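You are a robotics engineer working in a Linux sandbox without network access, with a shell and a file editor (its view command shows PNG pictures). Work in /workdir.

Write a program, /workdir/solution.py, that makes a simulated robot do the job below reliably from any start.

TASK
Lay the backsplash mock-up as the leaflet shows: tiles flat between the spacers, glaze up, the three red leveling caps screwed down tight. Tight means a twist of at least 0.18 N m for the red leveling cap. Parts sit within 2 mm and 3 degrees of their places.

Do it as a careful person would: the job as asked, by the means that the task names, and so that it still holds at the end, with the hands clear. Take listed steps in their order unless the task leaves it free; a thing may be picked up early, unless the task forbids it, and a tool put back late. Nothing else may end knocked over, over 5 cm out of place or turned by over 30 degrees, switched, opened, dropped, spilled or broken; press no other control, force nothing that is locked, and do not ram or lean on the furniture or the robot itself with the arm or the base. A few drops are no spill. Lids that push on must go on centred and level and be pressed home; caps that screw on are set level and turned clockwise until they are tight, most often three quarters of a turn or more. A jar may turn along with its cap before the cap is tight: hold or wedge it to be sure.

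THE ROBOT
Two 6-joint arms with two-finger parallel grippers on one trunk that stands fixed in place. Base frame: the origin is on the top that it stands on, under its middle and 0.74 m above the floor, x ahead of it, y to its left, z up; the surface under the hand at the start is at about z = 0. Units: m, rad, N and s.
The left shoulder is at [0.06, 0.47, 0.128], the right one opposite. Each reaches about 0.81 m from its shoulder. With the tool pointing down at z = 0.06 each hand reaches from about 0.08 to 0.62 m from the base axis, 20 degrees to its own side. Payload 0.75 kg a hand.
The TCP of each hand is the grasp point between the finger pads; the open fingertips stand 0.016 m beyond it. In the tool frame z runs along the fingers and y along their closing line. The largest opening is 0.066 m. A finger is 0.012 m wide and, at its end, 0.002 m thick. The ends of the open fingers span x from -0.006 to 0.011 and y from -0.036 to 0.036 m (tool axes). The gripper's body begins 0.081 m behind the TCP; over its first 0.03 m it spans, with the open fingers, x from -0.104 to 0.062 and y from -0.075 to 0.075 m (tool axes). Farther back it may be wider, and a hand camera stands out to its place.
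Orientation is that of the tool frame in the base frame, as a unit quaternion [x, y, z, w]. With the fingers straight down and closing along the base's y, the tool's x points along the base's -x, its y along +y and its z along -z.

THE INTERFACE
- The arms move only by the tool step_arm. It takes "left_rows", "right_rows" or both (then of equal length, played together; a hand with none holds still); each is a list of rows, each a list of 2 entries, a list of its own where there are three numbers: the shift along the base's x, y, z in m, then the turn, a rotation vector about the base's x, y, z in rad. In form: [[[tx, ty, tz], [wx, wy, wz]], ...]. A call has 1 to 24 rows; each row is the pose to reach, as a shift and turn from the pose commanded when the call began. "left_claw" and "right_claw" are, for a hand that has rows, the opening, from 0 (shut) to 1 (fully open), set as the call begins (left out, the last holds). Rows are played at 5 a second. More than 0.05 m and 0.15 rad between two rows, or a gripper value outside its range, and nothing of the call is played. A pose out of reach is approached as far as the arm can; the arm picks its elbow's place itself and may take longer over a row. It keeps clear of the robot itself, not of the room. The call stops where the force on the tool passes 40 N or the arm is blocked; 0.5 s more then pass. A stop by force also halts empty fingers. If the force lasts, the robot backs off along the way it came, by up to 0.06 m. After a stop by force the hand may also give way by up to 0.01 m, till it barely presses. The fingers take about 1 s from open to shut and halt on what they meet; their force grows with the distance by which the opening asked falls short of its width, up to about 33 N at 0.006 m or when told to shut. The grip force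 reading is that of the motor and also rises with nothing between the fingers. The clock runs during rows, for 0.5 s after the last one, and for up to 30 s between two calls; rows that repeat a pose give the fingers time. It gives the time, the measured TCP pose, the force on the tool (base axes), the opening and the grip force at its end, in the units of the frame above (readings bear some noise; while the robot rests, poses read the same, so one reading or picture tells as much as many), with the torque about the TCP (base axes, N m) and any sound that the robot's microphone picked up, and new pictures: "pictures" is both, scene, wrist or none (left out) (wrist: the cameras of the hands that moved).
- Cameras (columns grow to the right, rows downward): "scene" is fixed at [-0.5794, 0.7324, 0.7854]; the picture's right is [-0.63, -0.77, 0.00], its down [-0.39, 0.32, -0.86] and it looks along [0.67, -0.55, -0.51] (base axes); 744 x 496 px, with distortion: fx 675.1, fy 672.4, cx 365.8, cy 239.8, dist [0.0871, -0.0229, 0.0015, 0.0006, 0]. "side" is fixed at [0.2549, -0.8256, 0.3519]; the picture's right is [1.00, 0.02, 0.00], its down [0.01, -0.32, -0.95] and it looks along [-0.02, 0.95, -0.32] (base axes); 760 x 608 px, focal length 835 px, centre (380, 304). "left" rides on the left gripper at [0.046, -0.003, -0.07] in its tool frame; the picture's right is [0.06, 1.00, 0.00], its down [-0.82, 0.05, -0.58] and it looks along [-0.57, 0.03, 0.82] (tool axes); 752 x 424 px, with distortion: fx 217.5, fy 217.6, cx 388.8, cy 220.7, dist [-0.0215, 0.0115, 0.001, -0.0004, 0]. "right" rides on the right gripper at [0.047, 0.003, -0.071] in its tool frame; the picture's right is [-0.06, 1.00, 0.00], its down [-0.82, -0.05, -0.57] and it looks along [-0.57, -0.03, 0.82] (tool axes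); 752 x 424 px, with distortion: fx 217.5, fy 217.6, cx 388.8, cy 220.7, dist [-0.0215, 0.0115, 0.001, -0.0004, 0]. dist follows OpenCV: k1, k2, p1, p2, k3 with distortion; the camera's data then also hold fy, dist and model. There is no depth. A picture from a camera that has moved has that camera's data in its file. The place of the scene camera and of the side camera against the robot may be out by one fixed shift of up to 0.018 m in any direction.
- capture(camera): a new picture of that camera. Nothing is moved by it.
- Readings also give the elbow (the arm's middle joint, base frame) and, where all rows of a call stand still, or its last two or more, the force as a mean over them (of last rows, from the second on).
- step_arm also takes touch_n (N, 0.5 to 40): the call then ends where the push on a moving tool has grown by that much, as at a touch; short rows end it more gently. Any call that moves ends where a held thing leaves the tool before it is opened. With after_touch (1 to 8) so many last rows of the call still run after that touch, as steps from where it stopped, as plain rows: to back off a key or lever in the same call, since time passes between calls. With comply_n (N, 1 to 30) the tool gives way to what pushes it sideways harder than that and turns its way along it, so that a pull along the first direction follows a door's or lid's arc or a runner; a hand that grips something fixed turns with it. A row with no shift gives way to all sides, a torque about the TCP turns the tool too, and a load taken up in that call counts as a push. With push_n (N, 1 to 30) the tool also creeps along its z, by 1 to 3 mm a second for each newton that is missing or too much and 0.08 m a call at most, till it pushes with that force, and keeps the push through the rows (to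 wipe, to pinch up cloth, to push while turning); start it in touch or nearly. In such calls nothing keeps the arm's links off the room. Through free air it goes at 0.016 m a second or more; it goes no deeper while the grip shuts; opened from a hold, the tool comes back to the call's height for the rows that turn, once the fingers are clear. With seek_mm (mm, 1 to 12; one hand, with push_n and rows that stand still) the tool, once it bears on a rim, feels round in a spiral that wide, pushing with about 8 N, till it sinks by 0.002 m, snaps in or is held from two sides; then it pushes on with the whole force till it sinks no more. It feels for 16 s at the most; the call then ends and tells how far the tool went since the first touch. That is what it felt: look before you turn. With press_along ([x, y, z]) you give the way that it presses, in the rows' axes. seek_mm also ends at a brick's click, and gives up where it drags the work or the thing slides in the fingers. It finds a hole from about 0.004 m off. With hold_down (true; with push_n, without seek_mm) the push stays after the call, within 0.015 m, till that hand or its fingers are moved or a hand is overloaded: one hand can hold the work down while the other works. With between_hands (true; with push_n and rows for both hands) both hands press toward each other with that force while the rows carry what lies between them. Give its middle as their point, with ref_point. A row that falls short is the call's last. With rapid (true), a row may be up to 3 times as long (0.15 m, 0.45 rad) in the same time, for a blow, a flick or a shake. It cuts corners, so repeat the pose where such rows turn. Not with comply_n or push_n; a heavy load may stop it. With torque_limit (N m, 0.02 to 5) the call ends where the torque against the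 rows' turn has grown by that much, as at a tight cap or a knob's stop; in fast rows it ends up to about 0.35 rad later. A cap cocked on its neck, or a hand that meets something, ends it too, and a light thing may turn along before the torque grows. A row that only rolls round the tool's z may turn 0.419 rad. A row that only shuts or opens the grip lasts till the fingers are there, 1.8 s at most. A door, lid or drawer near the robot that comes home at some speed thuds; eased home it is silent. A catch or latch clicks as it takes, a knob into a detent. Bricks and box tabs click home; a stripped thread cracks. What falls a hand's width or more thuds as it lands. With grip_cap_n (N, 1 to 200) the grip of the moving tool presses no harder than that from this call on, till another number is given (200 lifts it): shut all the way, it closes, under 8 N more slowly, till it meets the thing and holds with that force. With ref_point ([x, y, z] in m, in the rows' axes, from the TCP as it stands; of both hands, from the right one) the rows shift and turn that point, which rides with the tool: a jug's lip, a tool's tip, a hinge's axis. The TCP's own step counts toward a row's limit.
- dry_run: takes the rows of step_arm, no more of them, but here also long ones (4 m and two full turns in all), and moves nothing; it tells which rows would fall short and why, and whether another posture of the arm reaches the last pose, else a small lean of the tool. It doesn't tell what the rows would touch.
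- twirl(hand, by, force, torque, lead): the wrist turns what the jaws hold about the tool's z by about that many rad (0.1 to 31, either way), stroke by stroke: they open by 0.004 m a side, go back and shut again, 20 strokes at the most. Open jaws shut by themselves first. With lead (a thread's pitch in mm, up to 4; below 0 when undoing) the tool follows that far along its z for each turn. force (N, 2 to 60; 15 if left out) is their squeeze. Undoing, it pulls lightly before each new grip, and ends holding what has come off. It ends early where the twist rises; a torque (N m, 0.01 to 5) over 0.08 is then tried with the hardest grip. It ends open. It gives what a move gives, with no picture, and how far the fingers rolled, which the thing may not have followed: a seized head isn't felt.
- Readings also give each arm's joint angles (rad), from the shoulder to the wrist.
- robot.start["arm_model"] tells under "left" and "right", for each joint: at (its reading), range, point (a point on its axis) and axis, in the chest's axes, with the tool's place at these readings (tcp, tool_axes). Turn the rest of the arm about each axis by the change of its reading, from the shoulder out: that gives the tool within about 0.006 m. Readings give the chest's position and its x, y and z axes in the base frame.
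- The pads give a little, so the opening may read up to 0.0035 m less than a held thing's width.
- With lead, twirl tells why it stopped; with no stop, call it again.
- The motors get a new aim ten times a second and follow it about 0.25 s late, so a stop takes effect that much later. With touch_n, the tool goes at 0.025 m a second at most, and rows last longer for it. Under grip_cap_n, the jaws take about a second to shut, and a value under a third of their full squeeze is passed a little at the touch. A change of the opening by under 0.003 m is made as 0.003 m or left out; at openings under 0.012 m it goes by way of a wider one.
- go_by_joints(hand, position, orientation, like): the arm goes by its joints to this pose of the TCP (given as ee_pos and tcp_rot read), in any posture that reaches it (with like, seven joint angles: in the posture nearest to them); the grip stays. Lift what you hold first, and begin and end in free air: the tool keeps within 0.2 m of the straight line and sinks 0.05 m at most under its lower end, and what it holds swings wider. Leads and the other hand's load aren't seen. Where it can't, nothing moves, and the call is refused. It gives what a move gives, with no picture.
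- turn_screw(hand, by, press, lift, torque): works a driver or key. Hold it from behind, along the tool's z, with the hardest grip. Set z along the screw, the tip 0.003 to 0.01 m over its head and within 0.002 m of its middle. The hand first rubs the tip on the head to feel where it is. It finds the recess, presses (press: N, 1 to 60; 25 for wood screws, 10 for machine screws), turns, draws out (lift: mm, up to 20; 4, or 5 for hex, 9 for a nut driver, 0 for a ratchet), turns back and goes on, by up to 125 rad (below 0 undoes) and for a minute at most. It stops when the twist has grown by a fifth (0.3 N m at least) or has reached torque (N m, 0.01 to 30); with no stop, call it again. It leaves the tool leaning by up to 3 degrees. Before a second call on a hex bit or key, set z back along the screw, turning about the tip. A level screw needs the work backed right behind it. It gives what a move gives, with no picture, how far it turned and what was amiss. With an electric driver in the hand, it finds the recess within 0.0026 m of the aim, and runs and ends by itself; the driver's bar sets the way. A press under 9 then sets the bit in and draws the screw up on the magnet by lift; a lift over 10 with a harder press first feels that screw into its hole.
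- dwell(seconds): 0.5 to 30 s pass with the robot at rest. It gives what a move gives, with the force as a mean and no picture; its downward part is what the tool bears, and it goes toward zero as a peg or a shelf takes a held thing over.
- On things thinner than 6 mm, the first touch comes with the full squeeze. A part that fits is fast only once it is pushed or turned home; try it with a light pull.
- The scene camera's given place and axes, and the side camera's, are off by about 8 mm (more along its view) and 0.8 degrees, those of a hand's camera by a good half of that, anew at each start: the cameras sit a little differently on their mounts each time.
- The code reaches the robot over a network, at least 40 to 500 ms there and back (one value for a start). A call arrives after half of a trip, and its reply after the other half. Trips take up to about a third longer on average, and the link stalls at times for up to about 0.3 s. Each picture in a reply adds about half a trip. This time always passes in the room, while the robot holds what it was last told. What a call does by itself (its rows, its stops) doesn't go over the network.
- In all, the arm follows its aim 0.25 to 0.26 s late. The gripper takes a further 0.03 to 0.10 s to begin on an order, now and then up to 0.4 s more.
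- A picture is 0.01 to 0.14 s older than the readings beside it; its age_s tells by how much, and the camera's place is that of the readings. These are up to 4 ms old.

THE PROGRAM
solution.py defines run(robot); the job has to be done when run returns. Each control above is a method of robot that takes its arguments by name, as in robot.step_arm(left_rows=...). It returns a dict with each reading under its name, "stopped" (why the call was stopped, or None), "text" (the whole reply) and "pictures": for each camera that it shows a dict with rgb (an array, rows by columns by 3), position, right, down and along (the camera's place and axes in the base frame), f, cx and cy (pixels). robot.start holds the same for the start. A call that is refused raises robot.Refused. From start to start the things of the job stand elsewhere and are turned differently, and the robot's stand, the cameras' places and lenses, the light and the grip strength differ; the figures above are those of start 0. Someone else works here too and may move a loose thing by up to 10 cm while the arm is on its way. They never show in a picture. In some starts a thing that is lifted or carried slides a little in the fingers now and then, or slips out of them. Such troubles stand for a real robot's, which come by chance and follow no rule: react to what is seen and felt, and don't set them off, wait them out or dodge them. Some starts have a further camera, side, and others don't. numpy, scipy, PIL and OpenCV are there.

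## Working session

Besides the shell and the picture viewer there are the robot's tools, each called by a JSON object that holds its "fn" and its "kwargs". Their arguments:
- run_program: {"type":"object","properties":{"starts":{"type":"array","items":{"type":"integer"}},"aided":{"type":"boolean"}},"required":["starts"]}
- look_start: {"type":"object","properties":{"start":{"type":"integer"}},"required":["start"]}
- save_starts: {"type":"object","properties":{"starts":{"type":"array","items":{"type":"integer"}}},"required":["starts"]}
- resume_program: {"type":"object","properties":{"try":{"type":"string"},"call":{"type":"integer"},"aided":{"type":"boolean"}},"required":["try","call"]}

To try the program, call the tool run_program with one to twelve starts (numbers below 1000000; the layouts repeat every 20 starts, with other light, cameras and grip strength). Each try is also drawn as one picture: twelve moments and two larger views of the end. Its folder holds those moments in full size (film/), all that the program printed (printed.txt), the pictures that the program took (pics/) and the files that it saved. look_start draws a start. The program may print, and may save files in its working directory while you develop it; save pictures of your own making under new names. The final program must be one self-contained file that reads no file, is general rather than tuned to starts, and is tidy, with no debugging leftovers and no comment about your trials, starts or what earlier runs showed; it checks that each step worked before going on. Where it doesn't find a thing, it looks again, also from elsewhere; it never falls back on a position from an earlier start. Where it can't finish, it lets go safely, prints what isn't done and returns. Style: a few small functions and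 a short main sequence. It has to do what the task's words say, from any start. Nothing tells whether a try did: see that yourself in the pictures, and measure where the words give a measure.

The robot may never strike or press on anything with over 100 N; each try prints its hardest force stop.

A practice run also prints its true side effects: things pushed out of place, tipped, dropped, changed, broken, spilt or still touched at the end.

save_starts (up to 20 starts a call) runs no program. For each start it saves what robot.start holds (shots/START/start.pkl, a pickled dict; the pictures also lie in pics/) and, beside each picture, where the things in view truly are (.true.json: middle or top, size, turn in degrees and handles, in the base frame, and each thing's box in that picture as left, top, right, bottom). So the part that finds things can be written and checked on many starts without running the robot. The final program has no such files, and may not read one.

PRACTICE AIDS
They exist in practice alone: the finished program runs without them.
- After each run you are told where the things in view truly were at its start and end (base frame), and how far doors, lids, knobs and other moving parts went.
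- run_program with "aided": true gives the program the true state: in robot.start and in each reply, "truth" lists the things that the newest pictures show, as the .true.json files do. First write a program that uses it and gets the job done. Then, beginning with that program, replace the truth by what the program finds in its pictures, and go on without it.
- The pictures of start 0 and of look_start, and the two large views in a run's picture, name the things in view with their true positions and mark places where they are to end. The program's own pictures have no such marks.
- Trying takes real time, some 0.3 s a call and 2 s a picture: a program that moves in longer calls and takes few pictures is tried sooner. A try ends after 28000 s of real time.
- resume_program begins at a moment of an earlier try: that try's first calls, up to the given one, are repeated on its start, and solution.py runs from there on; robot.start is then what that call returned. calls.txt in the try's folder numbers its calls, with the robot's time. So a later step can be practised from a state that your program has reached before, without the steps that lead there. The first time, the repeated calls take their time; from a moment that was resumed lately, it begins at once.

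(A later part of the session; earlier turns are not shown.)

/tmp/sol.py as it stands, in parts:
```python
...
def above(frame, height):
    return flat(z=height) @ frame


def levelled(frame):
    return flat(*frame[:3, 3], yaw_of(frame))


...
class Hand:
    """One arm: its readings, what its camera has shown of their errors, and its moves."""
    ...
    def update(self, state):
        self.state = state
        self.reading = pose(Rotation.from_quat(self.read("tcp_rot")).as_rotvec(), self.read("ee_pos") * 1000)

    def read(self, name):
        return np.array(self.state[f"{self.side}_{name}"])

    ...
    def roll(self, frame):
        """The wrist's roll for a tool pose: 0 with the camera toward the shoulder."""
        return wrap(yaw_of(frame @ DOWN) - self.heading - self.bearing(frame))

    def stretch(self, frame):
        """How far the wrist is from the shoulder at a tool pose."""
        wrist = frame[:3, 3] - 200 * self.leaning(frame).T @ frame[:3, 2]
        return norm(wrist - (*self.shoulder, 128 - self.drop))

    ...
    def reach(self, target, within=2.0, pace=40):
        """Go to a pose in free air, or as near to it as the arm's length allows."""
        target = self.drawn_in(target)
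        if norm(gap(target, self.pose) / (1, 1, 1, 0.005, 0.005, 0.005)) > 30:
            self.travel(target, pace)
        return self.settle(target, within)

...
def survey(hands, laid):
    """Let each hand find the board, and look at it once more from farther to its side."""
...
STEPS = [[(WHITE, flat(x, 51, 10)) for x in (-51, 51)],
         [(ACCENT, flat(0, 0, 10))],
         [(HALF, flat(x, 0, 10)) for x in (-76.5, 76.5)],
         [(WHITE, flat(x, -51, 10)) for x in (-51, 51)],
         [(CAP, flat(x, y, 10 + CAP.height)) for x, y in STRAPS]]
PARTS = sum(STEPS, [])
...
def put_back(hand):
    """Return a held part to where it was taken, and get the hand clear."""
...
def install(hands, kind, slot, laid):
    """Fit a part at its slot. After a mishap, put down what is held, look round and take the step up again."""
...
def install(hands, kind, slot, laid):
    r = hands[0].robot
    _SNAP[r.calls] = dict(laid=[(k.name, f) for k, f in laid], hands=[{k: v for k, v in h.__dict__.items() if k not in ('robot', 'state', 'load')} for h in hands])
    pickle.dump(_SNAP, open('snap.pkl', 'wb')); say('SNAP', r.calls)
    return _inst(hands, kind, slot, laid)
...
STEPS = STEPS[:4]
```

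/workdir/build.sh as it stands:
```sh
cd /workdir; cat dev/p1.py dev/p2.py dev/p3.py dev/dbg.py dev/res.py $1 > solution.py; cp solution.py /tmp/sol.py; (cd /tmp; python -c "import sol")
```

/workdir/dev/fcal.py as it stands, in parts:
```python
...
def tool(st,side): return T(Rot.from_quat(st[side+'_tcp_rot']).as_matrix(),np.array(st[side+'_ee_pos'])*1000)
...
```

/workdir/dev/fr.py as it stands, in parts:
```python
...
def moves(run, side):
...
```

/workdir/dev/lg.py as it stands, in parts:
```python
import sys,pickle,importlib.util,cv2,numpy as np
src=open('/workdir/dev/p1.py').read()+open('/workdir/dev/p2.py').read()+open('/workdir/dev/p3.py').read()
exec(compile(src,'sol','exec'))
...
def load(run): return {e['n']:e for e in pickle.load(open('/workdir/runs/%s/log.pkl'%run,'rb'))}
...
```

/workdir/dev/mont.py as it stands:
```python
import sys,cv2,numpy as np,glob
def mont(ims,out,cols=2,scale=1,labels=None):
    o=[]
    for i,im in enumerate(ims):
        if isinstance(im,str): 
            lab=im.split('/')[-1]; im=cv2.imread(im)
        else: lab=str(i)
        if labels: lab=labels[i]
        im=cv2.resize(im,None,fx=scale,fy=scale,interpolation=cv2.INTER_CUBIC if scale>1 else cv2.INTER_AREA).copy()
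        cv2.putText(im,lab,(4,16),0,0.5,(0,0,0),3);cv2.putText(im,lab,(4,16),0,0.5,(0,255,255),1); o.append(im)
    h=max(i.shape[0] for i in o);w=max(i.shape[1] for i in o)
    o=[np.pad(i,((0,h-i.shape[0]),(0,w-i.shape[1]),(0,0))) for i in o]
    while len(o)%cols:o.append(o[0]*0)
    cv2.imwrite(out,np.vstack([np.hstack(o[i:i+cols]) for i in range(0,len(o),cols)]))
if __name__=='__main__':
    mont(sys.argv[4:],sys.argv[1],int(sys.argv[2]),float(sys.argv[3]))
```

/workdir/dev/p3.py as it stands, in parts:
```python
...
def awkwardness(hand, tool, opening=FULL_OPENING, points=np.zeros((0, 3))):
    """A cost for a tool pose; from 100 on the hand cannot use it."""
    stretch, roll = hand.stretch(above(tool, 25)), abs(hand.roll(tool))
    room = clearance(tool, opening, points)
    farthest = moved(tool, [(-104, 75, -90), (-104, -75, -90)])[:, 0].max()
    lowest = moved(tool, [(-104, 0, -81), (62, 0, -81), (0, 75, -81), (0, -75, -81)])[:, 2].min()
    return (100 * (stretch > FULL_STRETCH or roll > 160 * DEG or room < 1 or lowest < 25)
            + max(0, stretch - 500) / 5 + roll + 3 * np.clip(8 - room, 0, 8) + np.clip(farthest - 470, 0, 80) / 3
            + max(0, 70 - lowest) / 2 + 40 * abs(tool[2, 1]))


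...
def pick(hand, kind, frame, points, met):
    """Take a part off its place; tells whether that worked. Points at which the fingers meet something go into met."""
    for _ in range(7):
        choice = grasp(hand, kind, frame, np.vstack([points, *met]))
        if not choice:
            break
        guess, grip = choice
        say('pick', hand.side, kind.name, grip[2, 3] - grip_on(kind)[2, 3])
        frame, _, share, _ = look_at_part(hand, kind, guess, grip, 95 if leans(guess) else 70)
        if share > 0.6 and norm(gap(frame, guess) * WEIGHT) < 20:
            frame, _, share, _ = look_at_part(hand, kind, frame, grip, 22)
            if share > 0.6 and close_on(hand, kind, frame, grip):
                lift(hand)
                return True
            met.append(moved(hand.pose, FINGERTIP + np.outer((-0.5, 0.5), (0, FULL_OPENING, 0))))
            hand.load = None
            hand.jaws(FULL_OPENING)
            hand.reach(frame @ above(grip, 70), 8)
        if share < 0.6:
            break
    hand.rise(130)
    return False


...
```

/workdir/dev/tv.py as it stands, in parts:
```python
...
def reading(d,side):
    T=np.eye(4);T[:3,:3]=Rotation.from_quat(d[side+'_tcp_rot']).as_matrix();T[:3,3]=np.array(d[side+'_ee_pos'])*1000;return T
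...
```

```bash
cd /workdir && awk '{t=substr($1,2,length($1)-2)+0; if (t>=482 && t<=530) print}' runs/044_start1046/moves.txt | cut -c1-260; echo; grep -n "STOP\|TROUBLE" runs/044_start1041/say.txt | cut -c1-250; python dev/mont.py /tmp/m.png 2 0.6 runs/044_start1046/dbg/065.jpg runs/044_start1046/dbg/066.jpg runs/044_start1042/dbg/130.jpg runs/044_start1040/dbg/112.jpg
```

```text
[482] c284 l n1 cmd [0.0 0.0 0.0 0.0 0.0 0.0] got [ 0.0  0.1  0.1 -0.0  0.0 -0.0] lag [ 0.2 -1.0  0.9  1.0 -1.0 -0.9] F [ 5.1 -8.9  0.4] st553  {'pictures': 'wrist'} 
[487] c285 l n18 cmd [ 47.2  79.5 -47.2 -35.3  -3.7 -92.1] got [ 46.6  79.5 -41.1 -37.5  -1.5 -92.1] lag [-1.0 -0.8  1.0  1.0 -1.0 -1.0] F [ 3.9 -2.1  0.4] st387   
[488] c286 l n4 cmd [  8.1  13.6  -8.1  -9.8  -3.0 -13.5] got [ 3.1  6.3  2.0 -5.4 -2.0 -6.7] lag [-1.0  1.0  1.0  1.0  1.0 -1.0] F [ 0.8 -0.4  1.4] st380   
[489] c287 l n5 cmd [  5.6   7.3 -16.2  -9.1   1.7  -4.9] got [-0.1  0.0 -0.2 -0.0  0.0 -0.0] lag [-1.0  1.0  1.0  1.0  1.0 -1.0] F [ 2.0 -0.8  0.6] st380   
[490] c288 l n5 cmd [  5.7   7.3 -16.0  -9.1   1.7  -4.9] got [-0.3  0.1 -0.1 -0.0  0.1 -0.0] lag [-1.0  1.0  1.0  1.0  1.0 -1.0] F [0.2 0.0 0.2] st380   
[491] c289 l n1 cmd [0.0 0.0 0.0 0.0 0.0 0.0] got [-0.1  0.0 -0.2 -0.0 -0.0 -0.0] lag [-1.0  1.0  0.9  0.8  1.0 -0.8] F [0.3 0.1 0.1] st379  {'pictures': 'wrist'} 
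[492] c290 l n3 cmd [ 15.7 -53.5 -56.2  -6.6   2.4  -1.5] got [-1.5 -5.9 -9.7 -0.3  1.6  0.1] lag [ 1.0  1.0 -1.0  1.0 -1.0 -1.0] F [-4.0  2.1 -0.3] st380   
[493] c291 l n10 cmd [ 17.2 -47.6 -46.5  -6.2   0.8  -1.5] got [ 1.2 -7.6 -4.6  0.0 -0.2 -0.3] lag [ 1.0  1.0 -1.0  1.0 -1.0 -1.0] F [-3.5  1.4  0.5] st382   
[494] c292 l n9 cmd [ 16.0 -40.0 -41.9  -6.2   1.0  -1.2] got [ 2.7 -7.1 -2.5 -0.6  0.1  0.5] lag [ 1.0  1.0 -1.0  1.0 -1.0 -1.0] F [-3.4  2.1  0.6] st385   
[495] c293 l n1 cmd [0.0 0.0 0.0 0.0 0.0 0.0] got [-0.2 -0.1 -0.8  0.1  0.1 -0.1] lag [ 0.8  0.8 -0.9  1.0 -1.0 -0.8] F [-3.8  1.9 -0.3] st385  {'pictures': 'wrist'} 
[497] c294 l n10 cmd [ 14.8 -40.9 -48.8  -3.7   1.2  -1.8] got [  4.1 -10.6 -10.5  -0.1   0.6   0.1] lag [ 1.0  1.0 -1.0  1.0 -1.0 -1.0] F [-4.1  2.7 -0.1] st391   
[498] c295 l n8 cmd [ 10.7 -30.0 -37.6  -3.6   0.5  -1.7] got [ 0.8 -3.4 -4.1 -0.1  0.4  0.0] lag [ 1.0  1.0 -1.0  1.0 -1.0 -1.0] F [-3.5  2.4  0.3] st392   
[499] c296 l n8 cmd [ 10.8 -32.5 -41.5  -3.4   0.2  -1.7] got [ 1.5 -6.9 -5.2  0.1  0.0 -0.2] lag [ 1.0  1.0 -1.0  1.0 -1.0 -1.0] F [-4.9  2.8  0.7] st396   
[500] c297 l n7 cmd [  9.3 -25.6 -36.3  -3.5   0.2  -1.5] got [ 2.1 -5.1 -5.1 -0.0  0.1 -0.0] lag [ 1.0  1.0 -1.0  1.0 -1.0 -1.0] F [-3.3  2.5  1.0] st399   
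[501] c298 l n3 cmd [0.0 0.0 0.0 0.0 0.0 0.0] got [ 0.2 -0.2  0.2 -0.1 -0.0 -0.0] lag [ 1.0  1.0 -0.9 -0.4 -1.0  0.2] F [-3.0  1.0  1.0] st399 66.0  
[502] c299 l n2 cmd [ 0.6 20.8 24.9 -3.4  0.1 -1.4] got [-1.0  1.5  0.2 -0.1  0.6 -0.1] lag [-1.0 -1.0  1.0  1.0  1.0 -1.0] F [ 0.0 -1.0 -3.0] st399   
[503] c300 l n5 cmd [ 1.6 19.3 24.7 -3.3 -0.5 -1.4] got [-0.3  4.3  4.7 -0.3  0.7 -0.1] lag [-1.0 -1.0  1.0  1.0  1.0 -1.0] F [ 1.1  0.2 -3.4] st399   
[504] c301 l n5 cmd [ 1.9 15.0 20.0 -3.1 -1.2 -1.3] got [ 1.2  1.7  6.3 -0.1 -0.1 -0.3] lag [-1.0 -1.0  1.0  1.0  1.0 -1.0] F [-0.2 -0.2 -3.6] st401   
[505] c302 l n4 cmd [ 0.7 13.3 13.7 -3.0 -1.1 -0.9] got [ 0.8  2.2  7.2 -0.6 -0.2  0.2] lag [-1.0 -1.0  1.0  1.0  1.0 -1.0] F [ 2.0 -1.0 -2.6] st401   
[506] c303 l n3 cmd [-0.1 11.1  6.5 -2.4 -0.9 -1.0] got [ 0.4  1.7  2.9  0.0 -0.1  0.1] lag [-1.0 -1.0  1.0  1.0  1.0 -1.0] F [ 1.8 -1.3 -2.6] st401   
[510] c304 l n18 cmd [-21.9  11.4  10.6 -30.0  19.6  80.9] got [-11.9   8.3  16.6 -22.5   8.9  63.0] lag [ 1.0 -1.0 -0.5 -1.0 -1.0  1.0] F [ 3.5 -2.7 -0.8] st300   
[512] c305 l n18 cmd [-23.1  12.0  11.2 -37.3  63.8  57.0] got [-13.3   8.5  -2.6 -15.2  19.2  27.7] lag [-1.0 -1.0 -1.0  1.0 -1.0 -1.0] F [ 1.3  0.4 -2.0] st304   
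[513] c306 l n2 cmd [-1.9  1.0  0.9 -3.7  6.1  2.5] got [-3.5 -1.9 -1.3 -1.3  1.8  1.6] lag [-1.0 -1.0 -1.0  1.0 -1.0 -1.0] F [ 0.8  0.1 -2.5] st304   
[514] c308 l n3 cmd [0.0 0.0 0.0 0.0 0.0 0.0] got [ 0.2 -0.2  0.5 -0.1  0.0  0.2] lag [-1.0 -1.0 -0.8  1.0 -0.4 -1.0] F [ 0.1  0.4 -2.4] st305 66.0  
[516] c309 l n3 cmd [ 0.2  0.0 16.6  0.0 -0.0  0.0] got [-0.3  0.9  7.4  0.1 -0.3  0.4] lag [-1.0 -1.0 -1.0  1.0 -1.0 -1.0] F [ 1.3 -0.4 -3.1] st307   
[517] c310 l n3 cmd [0.0 0.0 0.0 0.0 0.0 0.0] got [ 0.3 -0.3  0.7  0.0  0.0  0.0] lag [-1.0 -1.0 -0.6 -1.0 -0.2  1.0] F [ 1.2  0.7 -3.1] st307 66.0  
[518] c311 r n3 cmd [0.0 0.0 0.0 0.0 0.0 0.0] got [-2.6 -1.9 -0.5  0.0  0.1  0.0] lag [-0.7 -0.1 -0.5  0.4  0.8 -0.6] F [0.0 0.1 0.8] st409 66.0  
[519] c312 r n3 cmd [0.0 0.0 0.0 0.0 0.0 0.0] got [ 0.0  0.0  0.0 -0.0 -0.0 -0.0] lag [-0.7 -0.1 -0.5  0.4  0.8 -0.6] F [ 0.3 -0.7 -0.2] st409 66.0  
[520] c313 l n4 cmd [ 0.4 -0.2 28.8 -0.0 -0.0  0.0] got [-1.5 -1.0  8.8  0.3 -0.5  0.3] lag [-1.0 -1.0 -1.0  1.0 -1.0 -1.0] F [ 1.1  0.6 -3.3] st311   
[524] c314 l n18 cmd [-83.3  88.8 104.9  -2.5  47.4  60.6] got [-76.7  76.8 103.8  -4.2  39.0  57.3] lag [-1.0  1.0 -1.0  1.0 -1.0  1.0] F [-3.0  1.7 -3.0] st407   
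[525] c315 l n1 cmd [-3.4  3.7  4.3  0.6  2.7  1.7] got [-4.1  2.7  3.0  1.4  1.9  1.5] lag [-1.0  0.9 -1.0  1.0 -1.0 -1.0] F [-2.0  2.7 -3.4] st412   
[528] c316 r n8 cmd [-17.6 274.3  -4.3   0.4  -1.3   0.5] got [-17.0 273.2  -8.7   0.2  -1.1   0.7] lag [ 1.0  1.0 -1.0 -1.0  1.0  1.0] F [-3.5 -6.0 -2.9] st561   
[529] c317 r n1 cmd [0.0 0.0 0.0 0.0 0.0 0.0] got [ 0.3  0.4  0.3 -0.0  0.0 -0.0] lag [ 1.0  0.8 -0.2 -1.0  0.1  1.0] F [-2.8 -8.5 -3.5] st562  {'pictures': 'wrist'} 

26:[61] TROUBLE forced drop
60:[146] STOP left stopped in row 4 (left hand): the held thing left the tool; the commanded pose is now the measured one
61:[146] TROUBLE the left arm was stopped: stopped in row 4 (left hand): the held thing left the tool; the commanded pose is now the measured one
136:[298] STOP left stopped in row 5 (left hand): the held thing left the tool; the commanded pose is now the measured one
137:[298] TROUBLE the white tile does not come up with the hand
181:[384] TROUBLE forced drop
256:[536] TROUBLE forced drop
318:[664] STOP right stopped in row 6 (right hand): the held thing left the tool; the commanded pose is now the measured one
319:[664] TROUBLE the green half tile does not come up with the hand
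348:[746] TROUBLE forced drop
450:[962] STOP right stopped in row 6 (right hand): the held thing left the tool; the commanded pose is now the measured one
451:[962] TROUBLE the green half tile does not come up with the hand
477:[1046] TROUBLE forced drop
555:[1219] TROUBLE forced drop
637:[1389] TROUBLE forced drop
```

View /tmp/m.png

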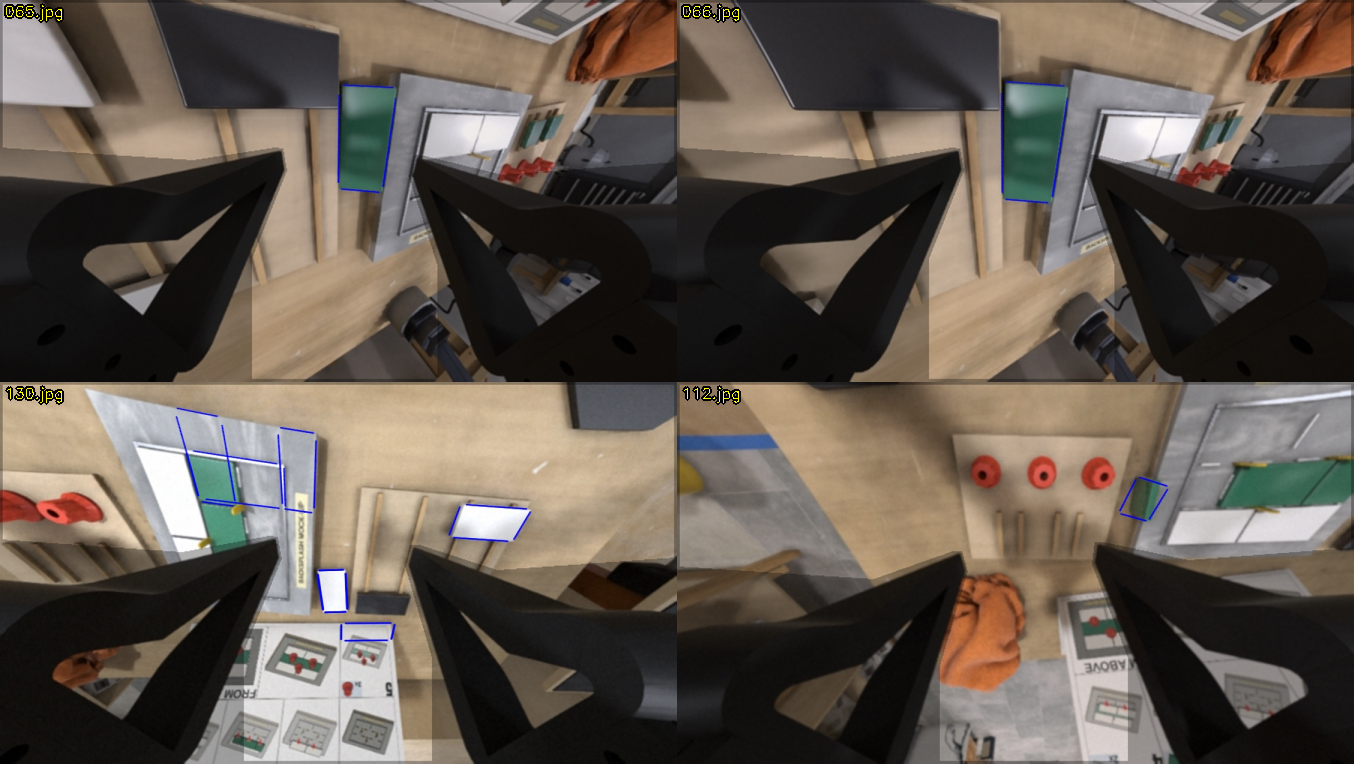

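```bash
cd /workdir && python - <<'E'
import pickle,numpy as np
np.set_printoptions(suppress=True,precision=2,linewidth=200)
s=pickle.load(open('shots/6/start.pkl','rb'))
print(s['arm_model']['left']['range'])
for m in pickle.load(open('runs/044_start1046/moves.pkl','rb')):
    if 284<=m['call']<=315 and m['side']=='left': print(m['call'],m['j1'],m['after'][:3,3],m['after'][:3,2])
E
sed -n 26,62p runs/044_start1041/say.txt | grep -v heading | cut -c1-170
```

```text
[[-3.05433, 3.05433], [-1.81514, 1.22173], [0.0, 0.0], [0.03491, 3.10669], [-3.05433, 3.05433], [-1.8326, 2.19911], [-3.05433, 3.05433]]
284 [ 1.01  0.56  0.    1.09 -0.3   1.92 -0.48] [335.5 137.8 153.3] [ 0.02  0.5  -0.87]
285 [ 0.51  0.04  0.    1.99  0.46  0.82 -2.75] [382.1 217.3 112.2] [ 0.12 -0.44 -0.89]
286 [ 0.43  0.05  0.    2.02  0.64  0.84 -3.06] [385.2 223.6 114.2] [ 0.09 -0.53 -0.84]
287 [ 0.43  0.05  0.    2.02  0.64  0.84 -3.06] [385.1 223.6 114. ] [ 0.09 -0.53 -0.84]
288 [ 0.43  0.05  0.    2.02  0.64  0.84 -3.06] [384.8 223.7 113.9] [ 0.09 -0.53 -0.84]
289 [ 0.43  0.05  0.    2.02  0.64  0.84 -3.06] [384.7 223.7 113.7] [ 0.09 -0.53 -0.84]
290 [ 0.44  0.08  0.    2.02  0.67  0.83 -3.06] [383.2 217.8 104. ] [ 0.07 -0.54 -0.84]
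291 [ 0.46  0.1   0.    2.01  0.67  0.82 -3.06] [384.4 210.2  99.4] [ 0.07 -0.54 -0.84]
292 [ 0.47  0.12  0.    2.    0.68  0.8  -3.06] [387.1 203.1  96.9] [ 0.07 -0.54 -0.84]
293 [ 0.47  0.12  0.    2.    0.68  0.8  -3.06] [386.9 203.   96.1] [ 0.07 -0.54 -0.84]
294 [ 0.49  0.16  0.    1.98  0.7   0.78 -3.06] [391.  192.4  85.6] [ 0.06 -0.54 -0.84]
295 [ 0.49  0.18  0.    1.97  0.71  0.78 -3.06] [391.8 189.   81.5] [ 0.05 -0.55 -0.84]
296 [ 0.51  0.21  0.    1.95  0.71  0.76 -3.06] [393.3 182.1  76.3] [ 0.05 -0.55 -0.84]
297 [ 0.52  0.23  0.    1.94  0.72  0.76 -3.06] [395.4 177.   71.2] [ 0.05 -0.55 -0.84]
298 [ 0.52  0.23  0.    1.94  0.72  0.75 -3.06] [395.6 176.8  71.4] [ 0.05 -0.55 -0.84]
299 [ 0.51  0.23  0.    1.94  0.72  0.77 -3.06] [394.6 178.3  71.6] [ 0.04 -0.55 -0.84]
300 [ 0.49  0.22  0.    1.94  0.72  0.79 -3.06] [394.3 182.6  76.3] [ 0.03 -0.55 -0.83]
301 [ 0.49  0.21  0.    1.93  0.71  0.81 -3.06] [395.5 184.3  82.6] [ 0.03 -0.55 -0.83]
302 [ 0.48  0.19  0.    1.93  0.72  0.83 -3.06] [396.3 186.5  89.8] [ 0.03 -0.56 -0.83]
303 [ 0.47  0.18  0.    1.93  0.71  0.83 -3.06] [396.7 188.2  92.7] [ 0.04 -0.56 -0.83]
304 [ 0.69 -0.06  0.    2.33  1.79  0.03 -2.96] [384.8 196.5 109.3] [ 0.58 -0.51 -0.64]
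305 [ 0.75 -0.09  0.    2.32  2.58 -0.17 -3.07] [371.5 205.  106.7] [ 0.57 -0.41 -0.71]
306 [ 0.76 -0.09  0.    2.32  2.63 -0.18 -3.08] [368.  203.1 105.4] [ 0.56 -0.41 -0.72]
308 [ 0.76 -0.09  0.    2.32  2.64 -0.18 -3.08] [368.2 202.9 105.9] [ 0.56 -0.41 -0.72]
309 [ 0.76 -0.11  0.    2.31  2.64 -0.21 -3.08] [367.9 203.8 113.3] [ 0.57 -0.4  -0.72]
310 [ 0.76 -0.11  0.    2.31  2.64 -0.21 -3.08] [368.2 203.5 114. ] [ 0.57 -0.4  -0.72]
313 [ 0.78 -0.13  0.    2.29  2.64 -0.24 -3.07] [366.7 202.5 122.8] [ 0.57 -0.4  -0.72]
314 [ 0.75 -0.3   0.    1.9   3.06 -1.39 -2.45] [290.  279.3 226.6] [ 0.17 -0.05 -0.99]
315 [ 0.75 -0.29  0.    1.88  3.06 -1.44 -2.43] [285.9 282.  229.6] [ 0.13 -0.02 -0.99]
[61] TROUBLE forced drop
[79]  #9 c42 board [333.1  15.9  29.6   0.2  -0.2 -91.4] d [ 0.1  1.1 -0.4  0.2  0.2 -1.4] h668 0.79
[79]  #9 c42 board [327.7  15.8  28.2  -0.1   1.1  88.2] d [-0.2 -5.2 -1.8  1.1  0.1 -1.8] h387 0.46
[83]  #10 c44 board [330.0  15.3  30.0  -0.1  -0.0 -91.2] d [ 0.1 -2.3 -0.0  0.0 -0.1  0.2] h519 0.76
[83]  #10 c44 board [330.0  15.3  30.0  -0.1  -0.0 -91.2] d [ 0.1 -2.3 -0.0  0.0 -0.1  0.2] h519 0.76
[89]  #11 c47 board [331.7   5.2  28.6   0.1  -0.1 -93.4] d [-1.2 -0.3 -1.4  0.1  0.1 -0.4] h684 0.81
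[89]  #11 c47 board [326.4   5.5  27.5   0.4   1.4  86.6] d [ 1.2 -3.8 -2.5  1.4 -0.3 -0.4] h399 0.47
[93]  #12 c49 board [330.9   5.0  31.2  -0.1   0.0 -93.6] d [-0.2 -0.6  1.2 -0.0 -0.1 -0.1] h504 0.79
[93]  #12 c49 board [330.9   5.0  31.2  -0.1   0.0 -93.6] d [-0.2 -0.6  1.2 -0.0 -0.1 -0.1] h503 0.79
[99]  #13 c52 white tile [297.0 111.9  51.6  -0.2  -0.5 121.0] d [-1.5  4.5  5.6 -0.3  0.3  6.0] h89 0.50
[99]  #13 c52 white tile [237.8 -78.0   7.5   0.3  -0.1  88.1] d [-4.0 -1.8 -7.5 -0.1 -0.3 -1.9] h108 0.57
[109]  #14 c55 white tile [268.5 228.7  27.6  -0.7   0.3  88.8] d [  6.7  -4.5 -18.4   0.3   0.7  -1.2] h192 1.00
[109]  #14 c55 white tile [469.4 169.1  48.2  -1.4  -2.5  88.5] d [-1.4  2.9  2.2 -2.6  1.2  3.5] h121 0.63
[109]  #14 c55 white tile [270.7 -32.0  46.4   3.4  -2.0  87.6] d [-3.0 -2.6  0.4 -1.7 -3.6  2.6] h163 0.86
[109]  #14 c55 white tile [268.9 229.1  26.1   0.2  -0.5  89.0] d [-2.9  5.1 11.1 -0.5 -0.2 -1.0] h192 1.00
[109]  #14 c55 white tile [271.8 362.8  23.8   0.3  -0.8  89.0] d [-5.2  4.2  8.8 -0.8 -0.3 -1.0] h192 1.00
[109]  #14 c55 white tile [244.6  26.0 -12.6  -0.7   3.3  86.3] d [ -9.5  -5.6 -27.6   3.3   0.9   1.3] h146 0.76
[109] leaning found [272.2 230.4  18.7   5.0   5.0  90.2]
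[109] leaning found [274.9 372.9  15.1  -2.0  -0.7  88.6]
[109] leaning found [303.4  96.1  42.7 -30.9 -17.3 102.6]
[109] pick left white tile 0.0
[119]  #15 c57 white tile [299.7  94.6  60.3 -24.5 -14.6 -74.0] d [10.5 -1.2 14.7 -1.4  6.8  1.8] h159 0.83
[119] leaning [300.2  93.1  61.4 -19.2  -7.4 106.9] 192.0 0.9795918367346939 plain 159.9661526997884 0.833157045311398
[119] pick left white tile 0.0
[122]  #16 c59 white tile [300.2  96.7  59.8 -22.5  -7.4 -73.4] d [-3.8  1.1 -0.3 -1.0 -3.2 -0.2] h189 0.98
[126]  #17 c62 white tile [299.3  96.4  59.2 -22.2  -8.1 -73.6] d [-0.2 -1.0 -0.6  0.8  0.1 -0.1] h171 0.89
[136] miss [-0.2  1.3  0.7]
[138] shut 47.300000000000004
[140]  #18 c72 white tile [301.0  96.7  70.4 -23.9  -7.7 -74.5] d [-0.7  0.0 -1.1 -0.7 -1.4 -1.1] h171 0.87
[140]  #18 c72 white tile [301.3  95.8  70.7 -23.4  -7.8 -74.5] d [ 0.2 -0.0 -1.2 -0.5 -1.0 -1.2] h143 0.73
[140] hold [-0.8 -0.5 -2.3 -0.7  1.5 -1.1] 47.300000000000004 
[144] relay [  0.0 -68.0  15.0   0.0   0.0   0.0]
[146] STOP left stopped in row 4 (left hand): the held thing left the tool; the commanded pose is now the measured one
[146] TROUBLE the left arm was stopped: stopped in row 4 (left hand): the held thing left the tool; the commanded pose is now the measured one
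[165]  #19 c85 board [332.4  15.4  29.8   0.2   0.0 -91.8] d [ 0.6  0.4 -0.2 -0.0  0.2  1.2] h664 0.80
```

```bash
cd /workdir && python - <<'E'
p='dev/p3.py'; s=open(p).read()
a="    stretch, roll = hand.stretch(above(tool, 25)), abs(hand.roll(tool))\n"
b="    stretch, roll = hand.stretch(above(tool, 25)), abs(hand.roll(tool)) + norm(tool[:2, 2])\n"
assert a in s; s=s.replace(a,b)
a="            hand.reach(frame @ above(grip, 70), 8)\n"
b="            hand.reach(levelled(frame) @ above(grip, 70), 8)\n"
assert a in s; s=s.replace(a,b)
open(p,'w').write(s)
E
cat dev/r122.py; grep -n "SNAP\|FORCED" runs/044_start1046/say.txt; sed -n 245,262p runs/044_start1046/calls.txt | cut -c1-120
```

```text
def _run(robot):
    now = robot.start
    robot.start = pickle.load(open('/workdir/shots/122/start.pkl', 'rb'))
    hands = [Hand(robot, 'left'), Hand(robot, 'right')]
    for h in hands:
        h.update(now); h.aim = h.reading[:3, :3]
    laid = PARTS[:5]
    try:
        for h in hands: put_back(h)
        survey(hands, laid)
        for kind, slot in sorted(STEPS[3], key=lambda part: -effort(hands[0], part[1])):
            install(hands, kind, slot, laid)
    except Trouble as t:
        print('Not done', t)
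11:[27] SNAP 14
26:[53] FORCED DROP white tile 0.13428463134293372 [268.3 224.1 107.1 -19.6 178.4  96.3]
119:[218] SNAP 132
133:[249] FORCED DROP white tile 0.24862678159125212 [ 359.7  211.7  106.8   22.4 -178.3   97.2]
212:[379] SNAP 231
224:[408] FORCED DROP green accent tile 0.6637866135705642 [ 334.8  138.7  107.7 -136.4  115.9  139.7]
245 402.2 s step_arm
246 404.3 s step_arm
247 407.2 s step_arm
248 408.2 s step_arm
249 410.3 s step_arm
250 411.8 s step_arm
251 412.9 s step_arm
252 414.8 s step_arm
253 416.1 s step_arm
254 417.4 s step_arm
255 418.7 s step_arm
256 420.8 s step_arm
257 423.1 s step_arm
258 424.1 s step_arm
259 426.3 s step_arm
260 427.1 s step_arm
261 429.2 s step_arm
262 431.5 s step_arm
```

```bash
cd /workdir && cat > dev/r1046.py <<'E'

def _run(robot):
    now = robot.start
    robot.start = pickle.load(open('/workdir/shots/6/start.pkl', 'rb'))
    hands = [Hand(robot, 'left'), Hand(robot, 'right')]
    for h in hands:
        h.update(now); h.aim = h.reading[:3, :3]
    laid = PARTS[:2]
    try:
        for h in hands: put_back(h)
        survey(hands, laid)
        install(hands, *STEPS[1][0], laid)
    except Trouble as t:
        print('Not done', t)
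E
sh build.sh dev/r1046.py
```

```text
(no output)
```

{"fn": "resume_program", "kwargs": {"try": "044_start1046", "call": 249, "aided": true}}

```text
start 1046: the program ran to its end; ended at 1021 s after 286 calls; force stops 0; side effects: none; picture: runs/045_start1046/film.png
truly, at the start (base frame, m): tile backer board middle [0.324, -0.01, 0.032], turned -91.0 degrees; white field tile middle [0.268, 0.366, 0.021], turned -90.0 degrees; white field tile middle [0.268, 0.234, 0.021], turned -90.0 degrees; white field tile middle [0.35, 0.234, 0.021], turned -90.0 degrees; white field tile middle [0.432, 0.366, 0.021], turned -90.0 degrees; green accent tile middle [0.35, 0.366, 0.021], turned -90.0 degrees; green half tile middle [0.368, -0.25, 0.021], turned -85.0 degrees; green half tile middle [0.376, -0.336, 0.021], turned -85.0 degrees; red leveling cap middle [0.288, -0.218, 0.026], turned -75.0 degrees; red leveling cap middle [0.287, -0.301, 0.026], turned -85.0 degrees; red leveling cap middle [0.283, -0.391, 0.026], turned -138.0 degrees; small tile carrier middle [0.332, -0.297, 0.008], turned -85.0 degrees; black accent tile middle [0.432, 0.234, 0.021], turned -90.0 degrees; tile leaflet middle [0.593, 0.007, 0.133], turned -88.0 degrees; wide tile carrier middle [0.35, 0.3, 0.008], turned -90.0 degrees; orange crew t-shirt middle [0.557, -0.418, 0.044], its own corners (two of the hem, then the upper outer ends) [[0.463, -0.425, 0.003], [0.567, -0.399, 0.002], [0.476, -0.546, 0.012], [0.488, -0.358, 0.001]], the middle of its top edge [0.667, -0.449, 0.005], 12% lying open
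truly, at the end (base frame, m): tile backer board middle [0.324, -0.01, 0.032], turned -91.0 degrees; white field tile middle [0.267, 0.369, 0.021], turned -91.0 degrees; white field tile middle [0.379, -0.062, 0.035], turned -91.0 degrees; white field tile middle [0.381, 0.039, 0.035], turned -91.0 degrees; white field tile middle [0.431, 0.366, 0.021], turned -91.0 degrees; green accent tile middle [0.376, 0.152, 0.014], turned -1.0 degrees; green half tile middle [0.368, -0.25, 0.021], turned -85.0 degrees; green half tile middle [0.376, -0.336, 0.021], turned -85.0 degrees; red leveling cap middle [0.288, -0.218, 0.026], turned -75.0 degrees; red leveling cap middle [0.287, -0.301, 0.026], turned -85.0 degrees; red leveling cap middle [0.283, -0.391, 0.026], turned -138.0 degrees; small tile carrier middle [0.332, -0.297, 0.008], turned -85.0 degrees; wide tile carrier middle [0.348, 0.302, 0.008], turned -91.0 degrees; black accent tile middle [0.429, 0.234, 0.021], turned -91.0 degrees; orange crew t-shirt middle [0.557, -0.418, 0.044], its own corners (two of the hem, then the upper outer ends) [[0.463, -0.425, 0.003], [0.567, -0.399, 0.002], [0.476, -0.546, 0.012], [0.488, -0.358, 0.001]], the middle of its top edge [0.667, -0.449, 0.005], 12% lying open; tile leaflet middle [0.593, 0.007, 0.133], turned -88.0 degrees
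Not done no loose green accent tile is to be seen within reach
```

```bash
cd /workdir; grep -n "pick\|miss\|shut\|TROUBLE\|STOP\|leaning \[" runs/045_start1046/say.txt | cut -c1-170 | head -50
```

```text
29:[466] pick left green accent tile 0.0
31:[475] leaning [376.5 167.0  17.2 -43.0  -1.3   0.1] 143.17066923777264 0.7738955093933656 plain 27.713969667752583 0.1443435920195447
32:[475] pick left green accent tile 0.0
34:[483] leaning [ 387.7  145.3   27.8  -33.4   -3.3 -179.4] 196.0 1.0 plain 69.31275383631387 0.3610039262308014
50:[516] TROUBLE no loose green accent tile is to be seen within reach
90:[580] pick left green accent tile 0.0
92:[590] leaning [376.4 166.8  17.4 -43.4  -0.7   0.3] 142.09863726298016 0.7764952855900555 plain 84.68477892875671 0.44106655692060787
93:[590] pick left green accent tile 0.0
95:[599] leaning [387.8 145.7  26.5 -34.4  -3.0   0.4] 196.0 1.0 plain 81.94943527380624 0.4268199753844075
103:[612] TROUBLE no loose green accent tile is to be seen within reach
140:[677] pick left green accent tile 0.0
142:[688] leaning [376.6 163.5  17.5 -33.0  -1.1   0.5] 137.66972573598227 0.7284112472803295 plain 22.18210514386495 0.1155317976242966
143:[688] pick left green accent tile 5.0
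146:[703] miss [ 3.8 -8.4  8.2]
154:[720] TROUBLE no loose green accent tile is to be seen within reach
184:[764] pick left green accent tile 0.0
186:[773] leaning [376.2 166.9  16.8 -40.9  -0.5   0.2] 151.03835550944012 0.8164235432942709 plain 84.25446457333035 0.43882533631942894
187:[773] pick left green accent tile 0.0
189:[782] leaning [386.6 148.1  26.3 -33.9  -0.2 178.6] 196.0 1.0 plain 90.60673349433475 0.4719100702829935
190:[782] pick left green accent tile 5.0
193:[791] miss [ 3.6 -8.0  8.2]
206:[827] TROUBLE no loose green accent tile is to be seen within reach
249:[907] TROUBLE no loose green accent tile is to be seen within reach
285:[974] pick left green accent tile 0.0
287:[983] leaning [376.1 167.2  14.9 -40.1  -1.0   0.5] 150.2139190038045 0.7905995737042343 plain 76.95855822828081 0.4008258241056292
288:[983] pick left green accent tile 0.0
290:[992] leaning [386.5 148.5  26.8 -33.2   0.1  -1.4] 195.90339597066242 0.9995071222992981 plain 90.39090111520555 0.47078594330836226
291:[992] pick left green accent tile 5.0
294:[1003] miss [ 2.6 -7.7  8.4]
301:[1020] TROUBLE no loose green accent tile is to be seen within reach
```

```bash
cd /workdir && sh build.sh
```

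```text
(no output)
```

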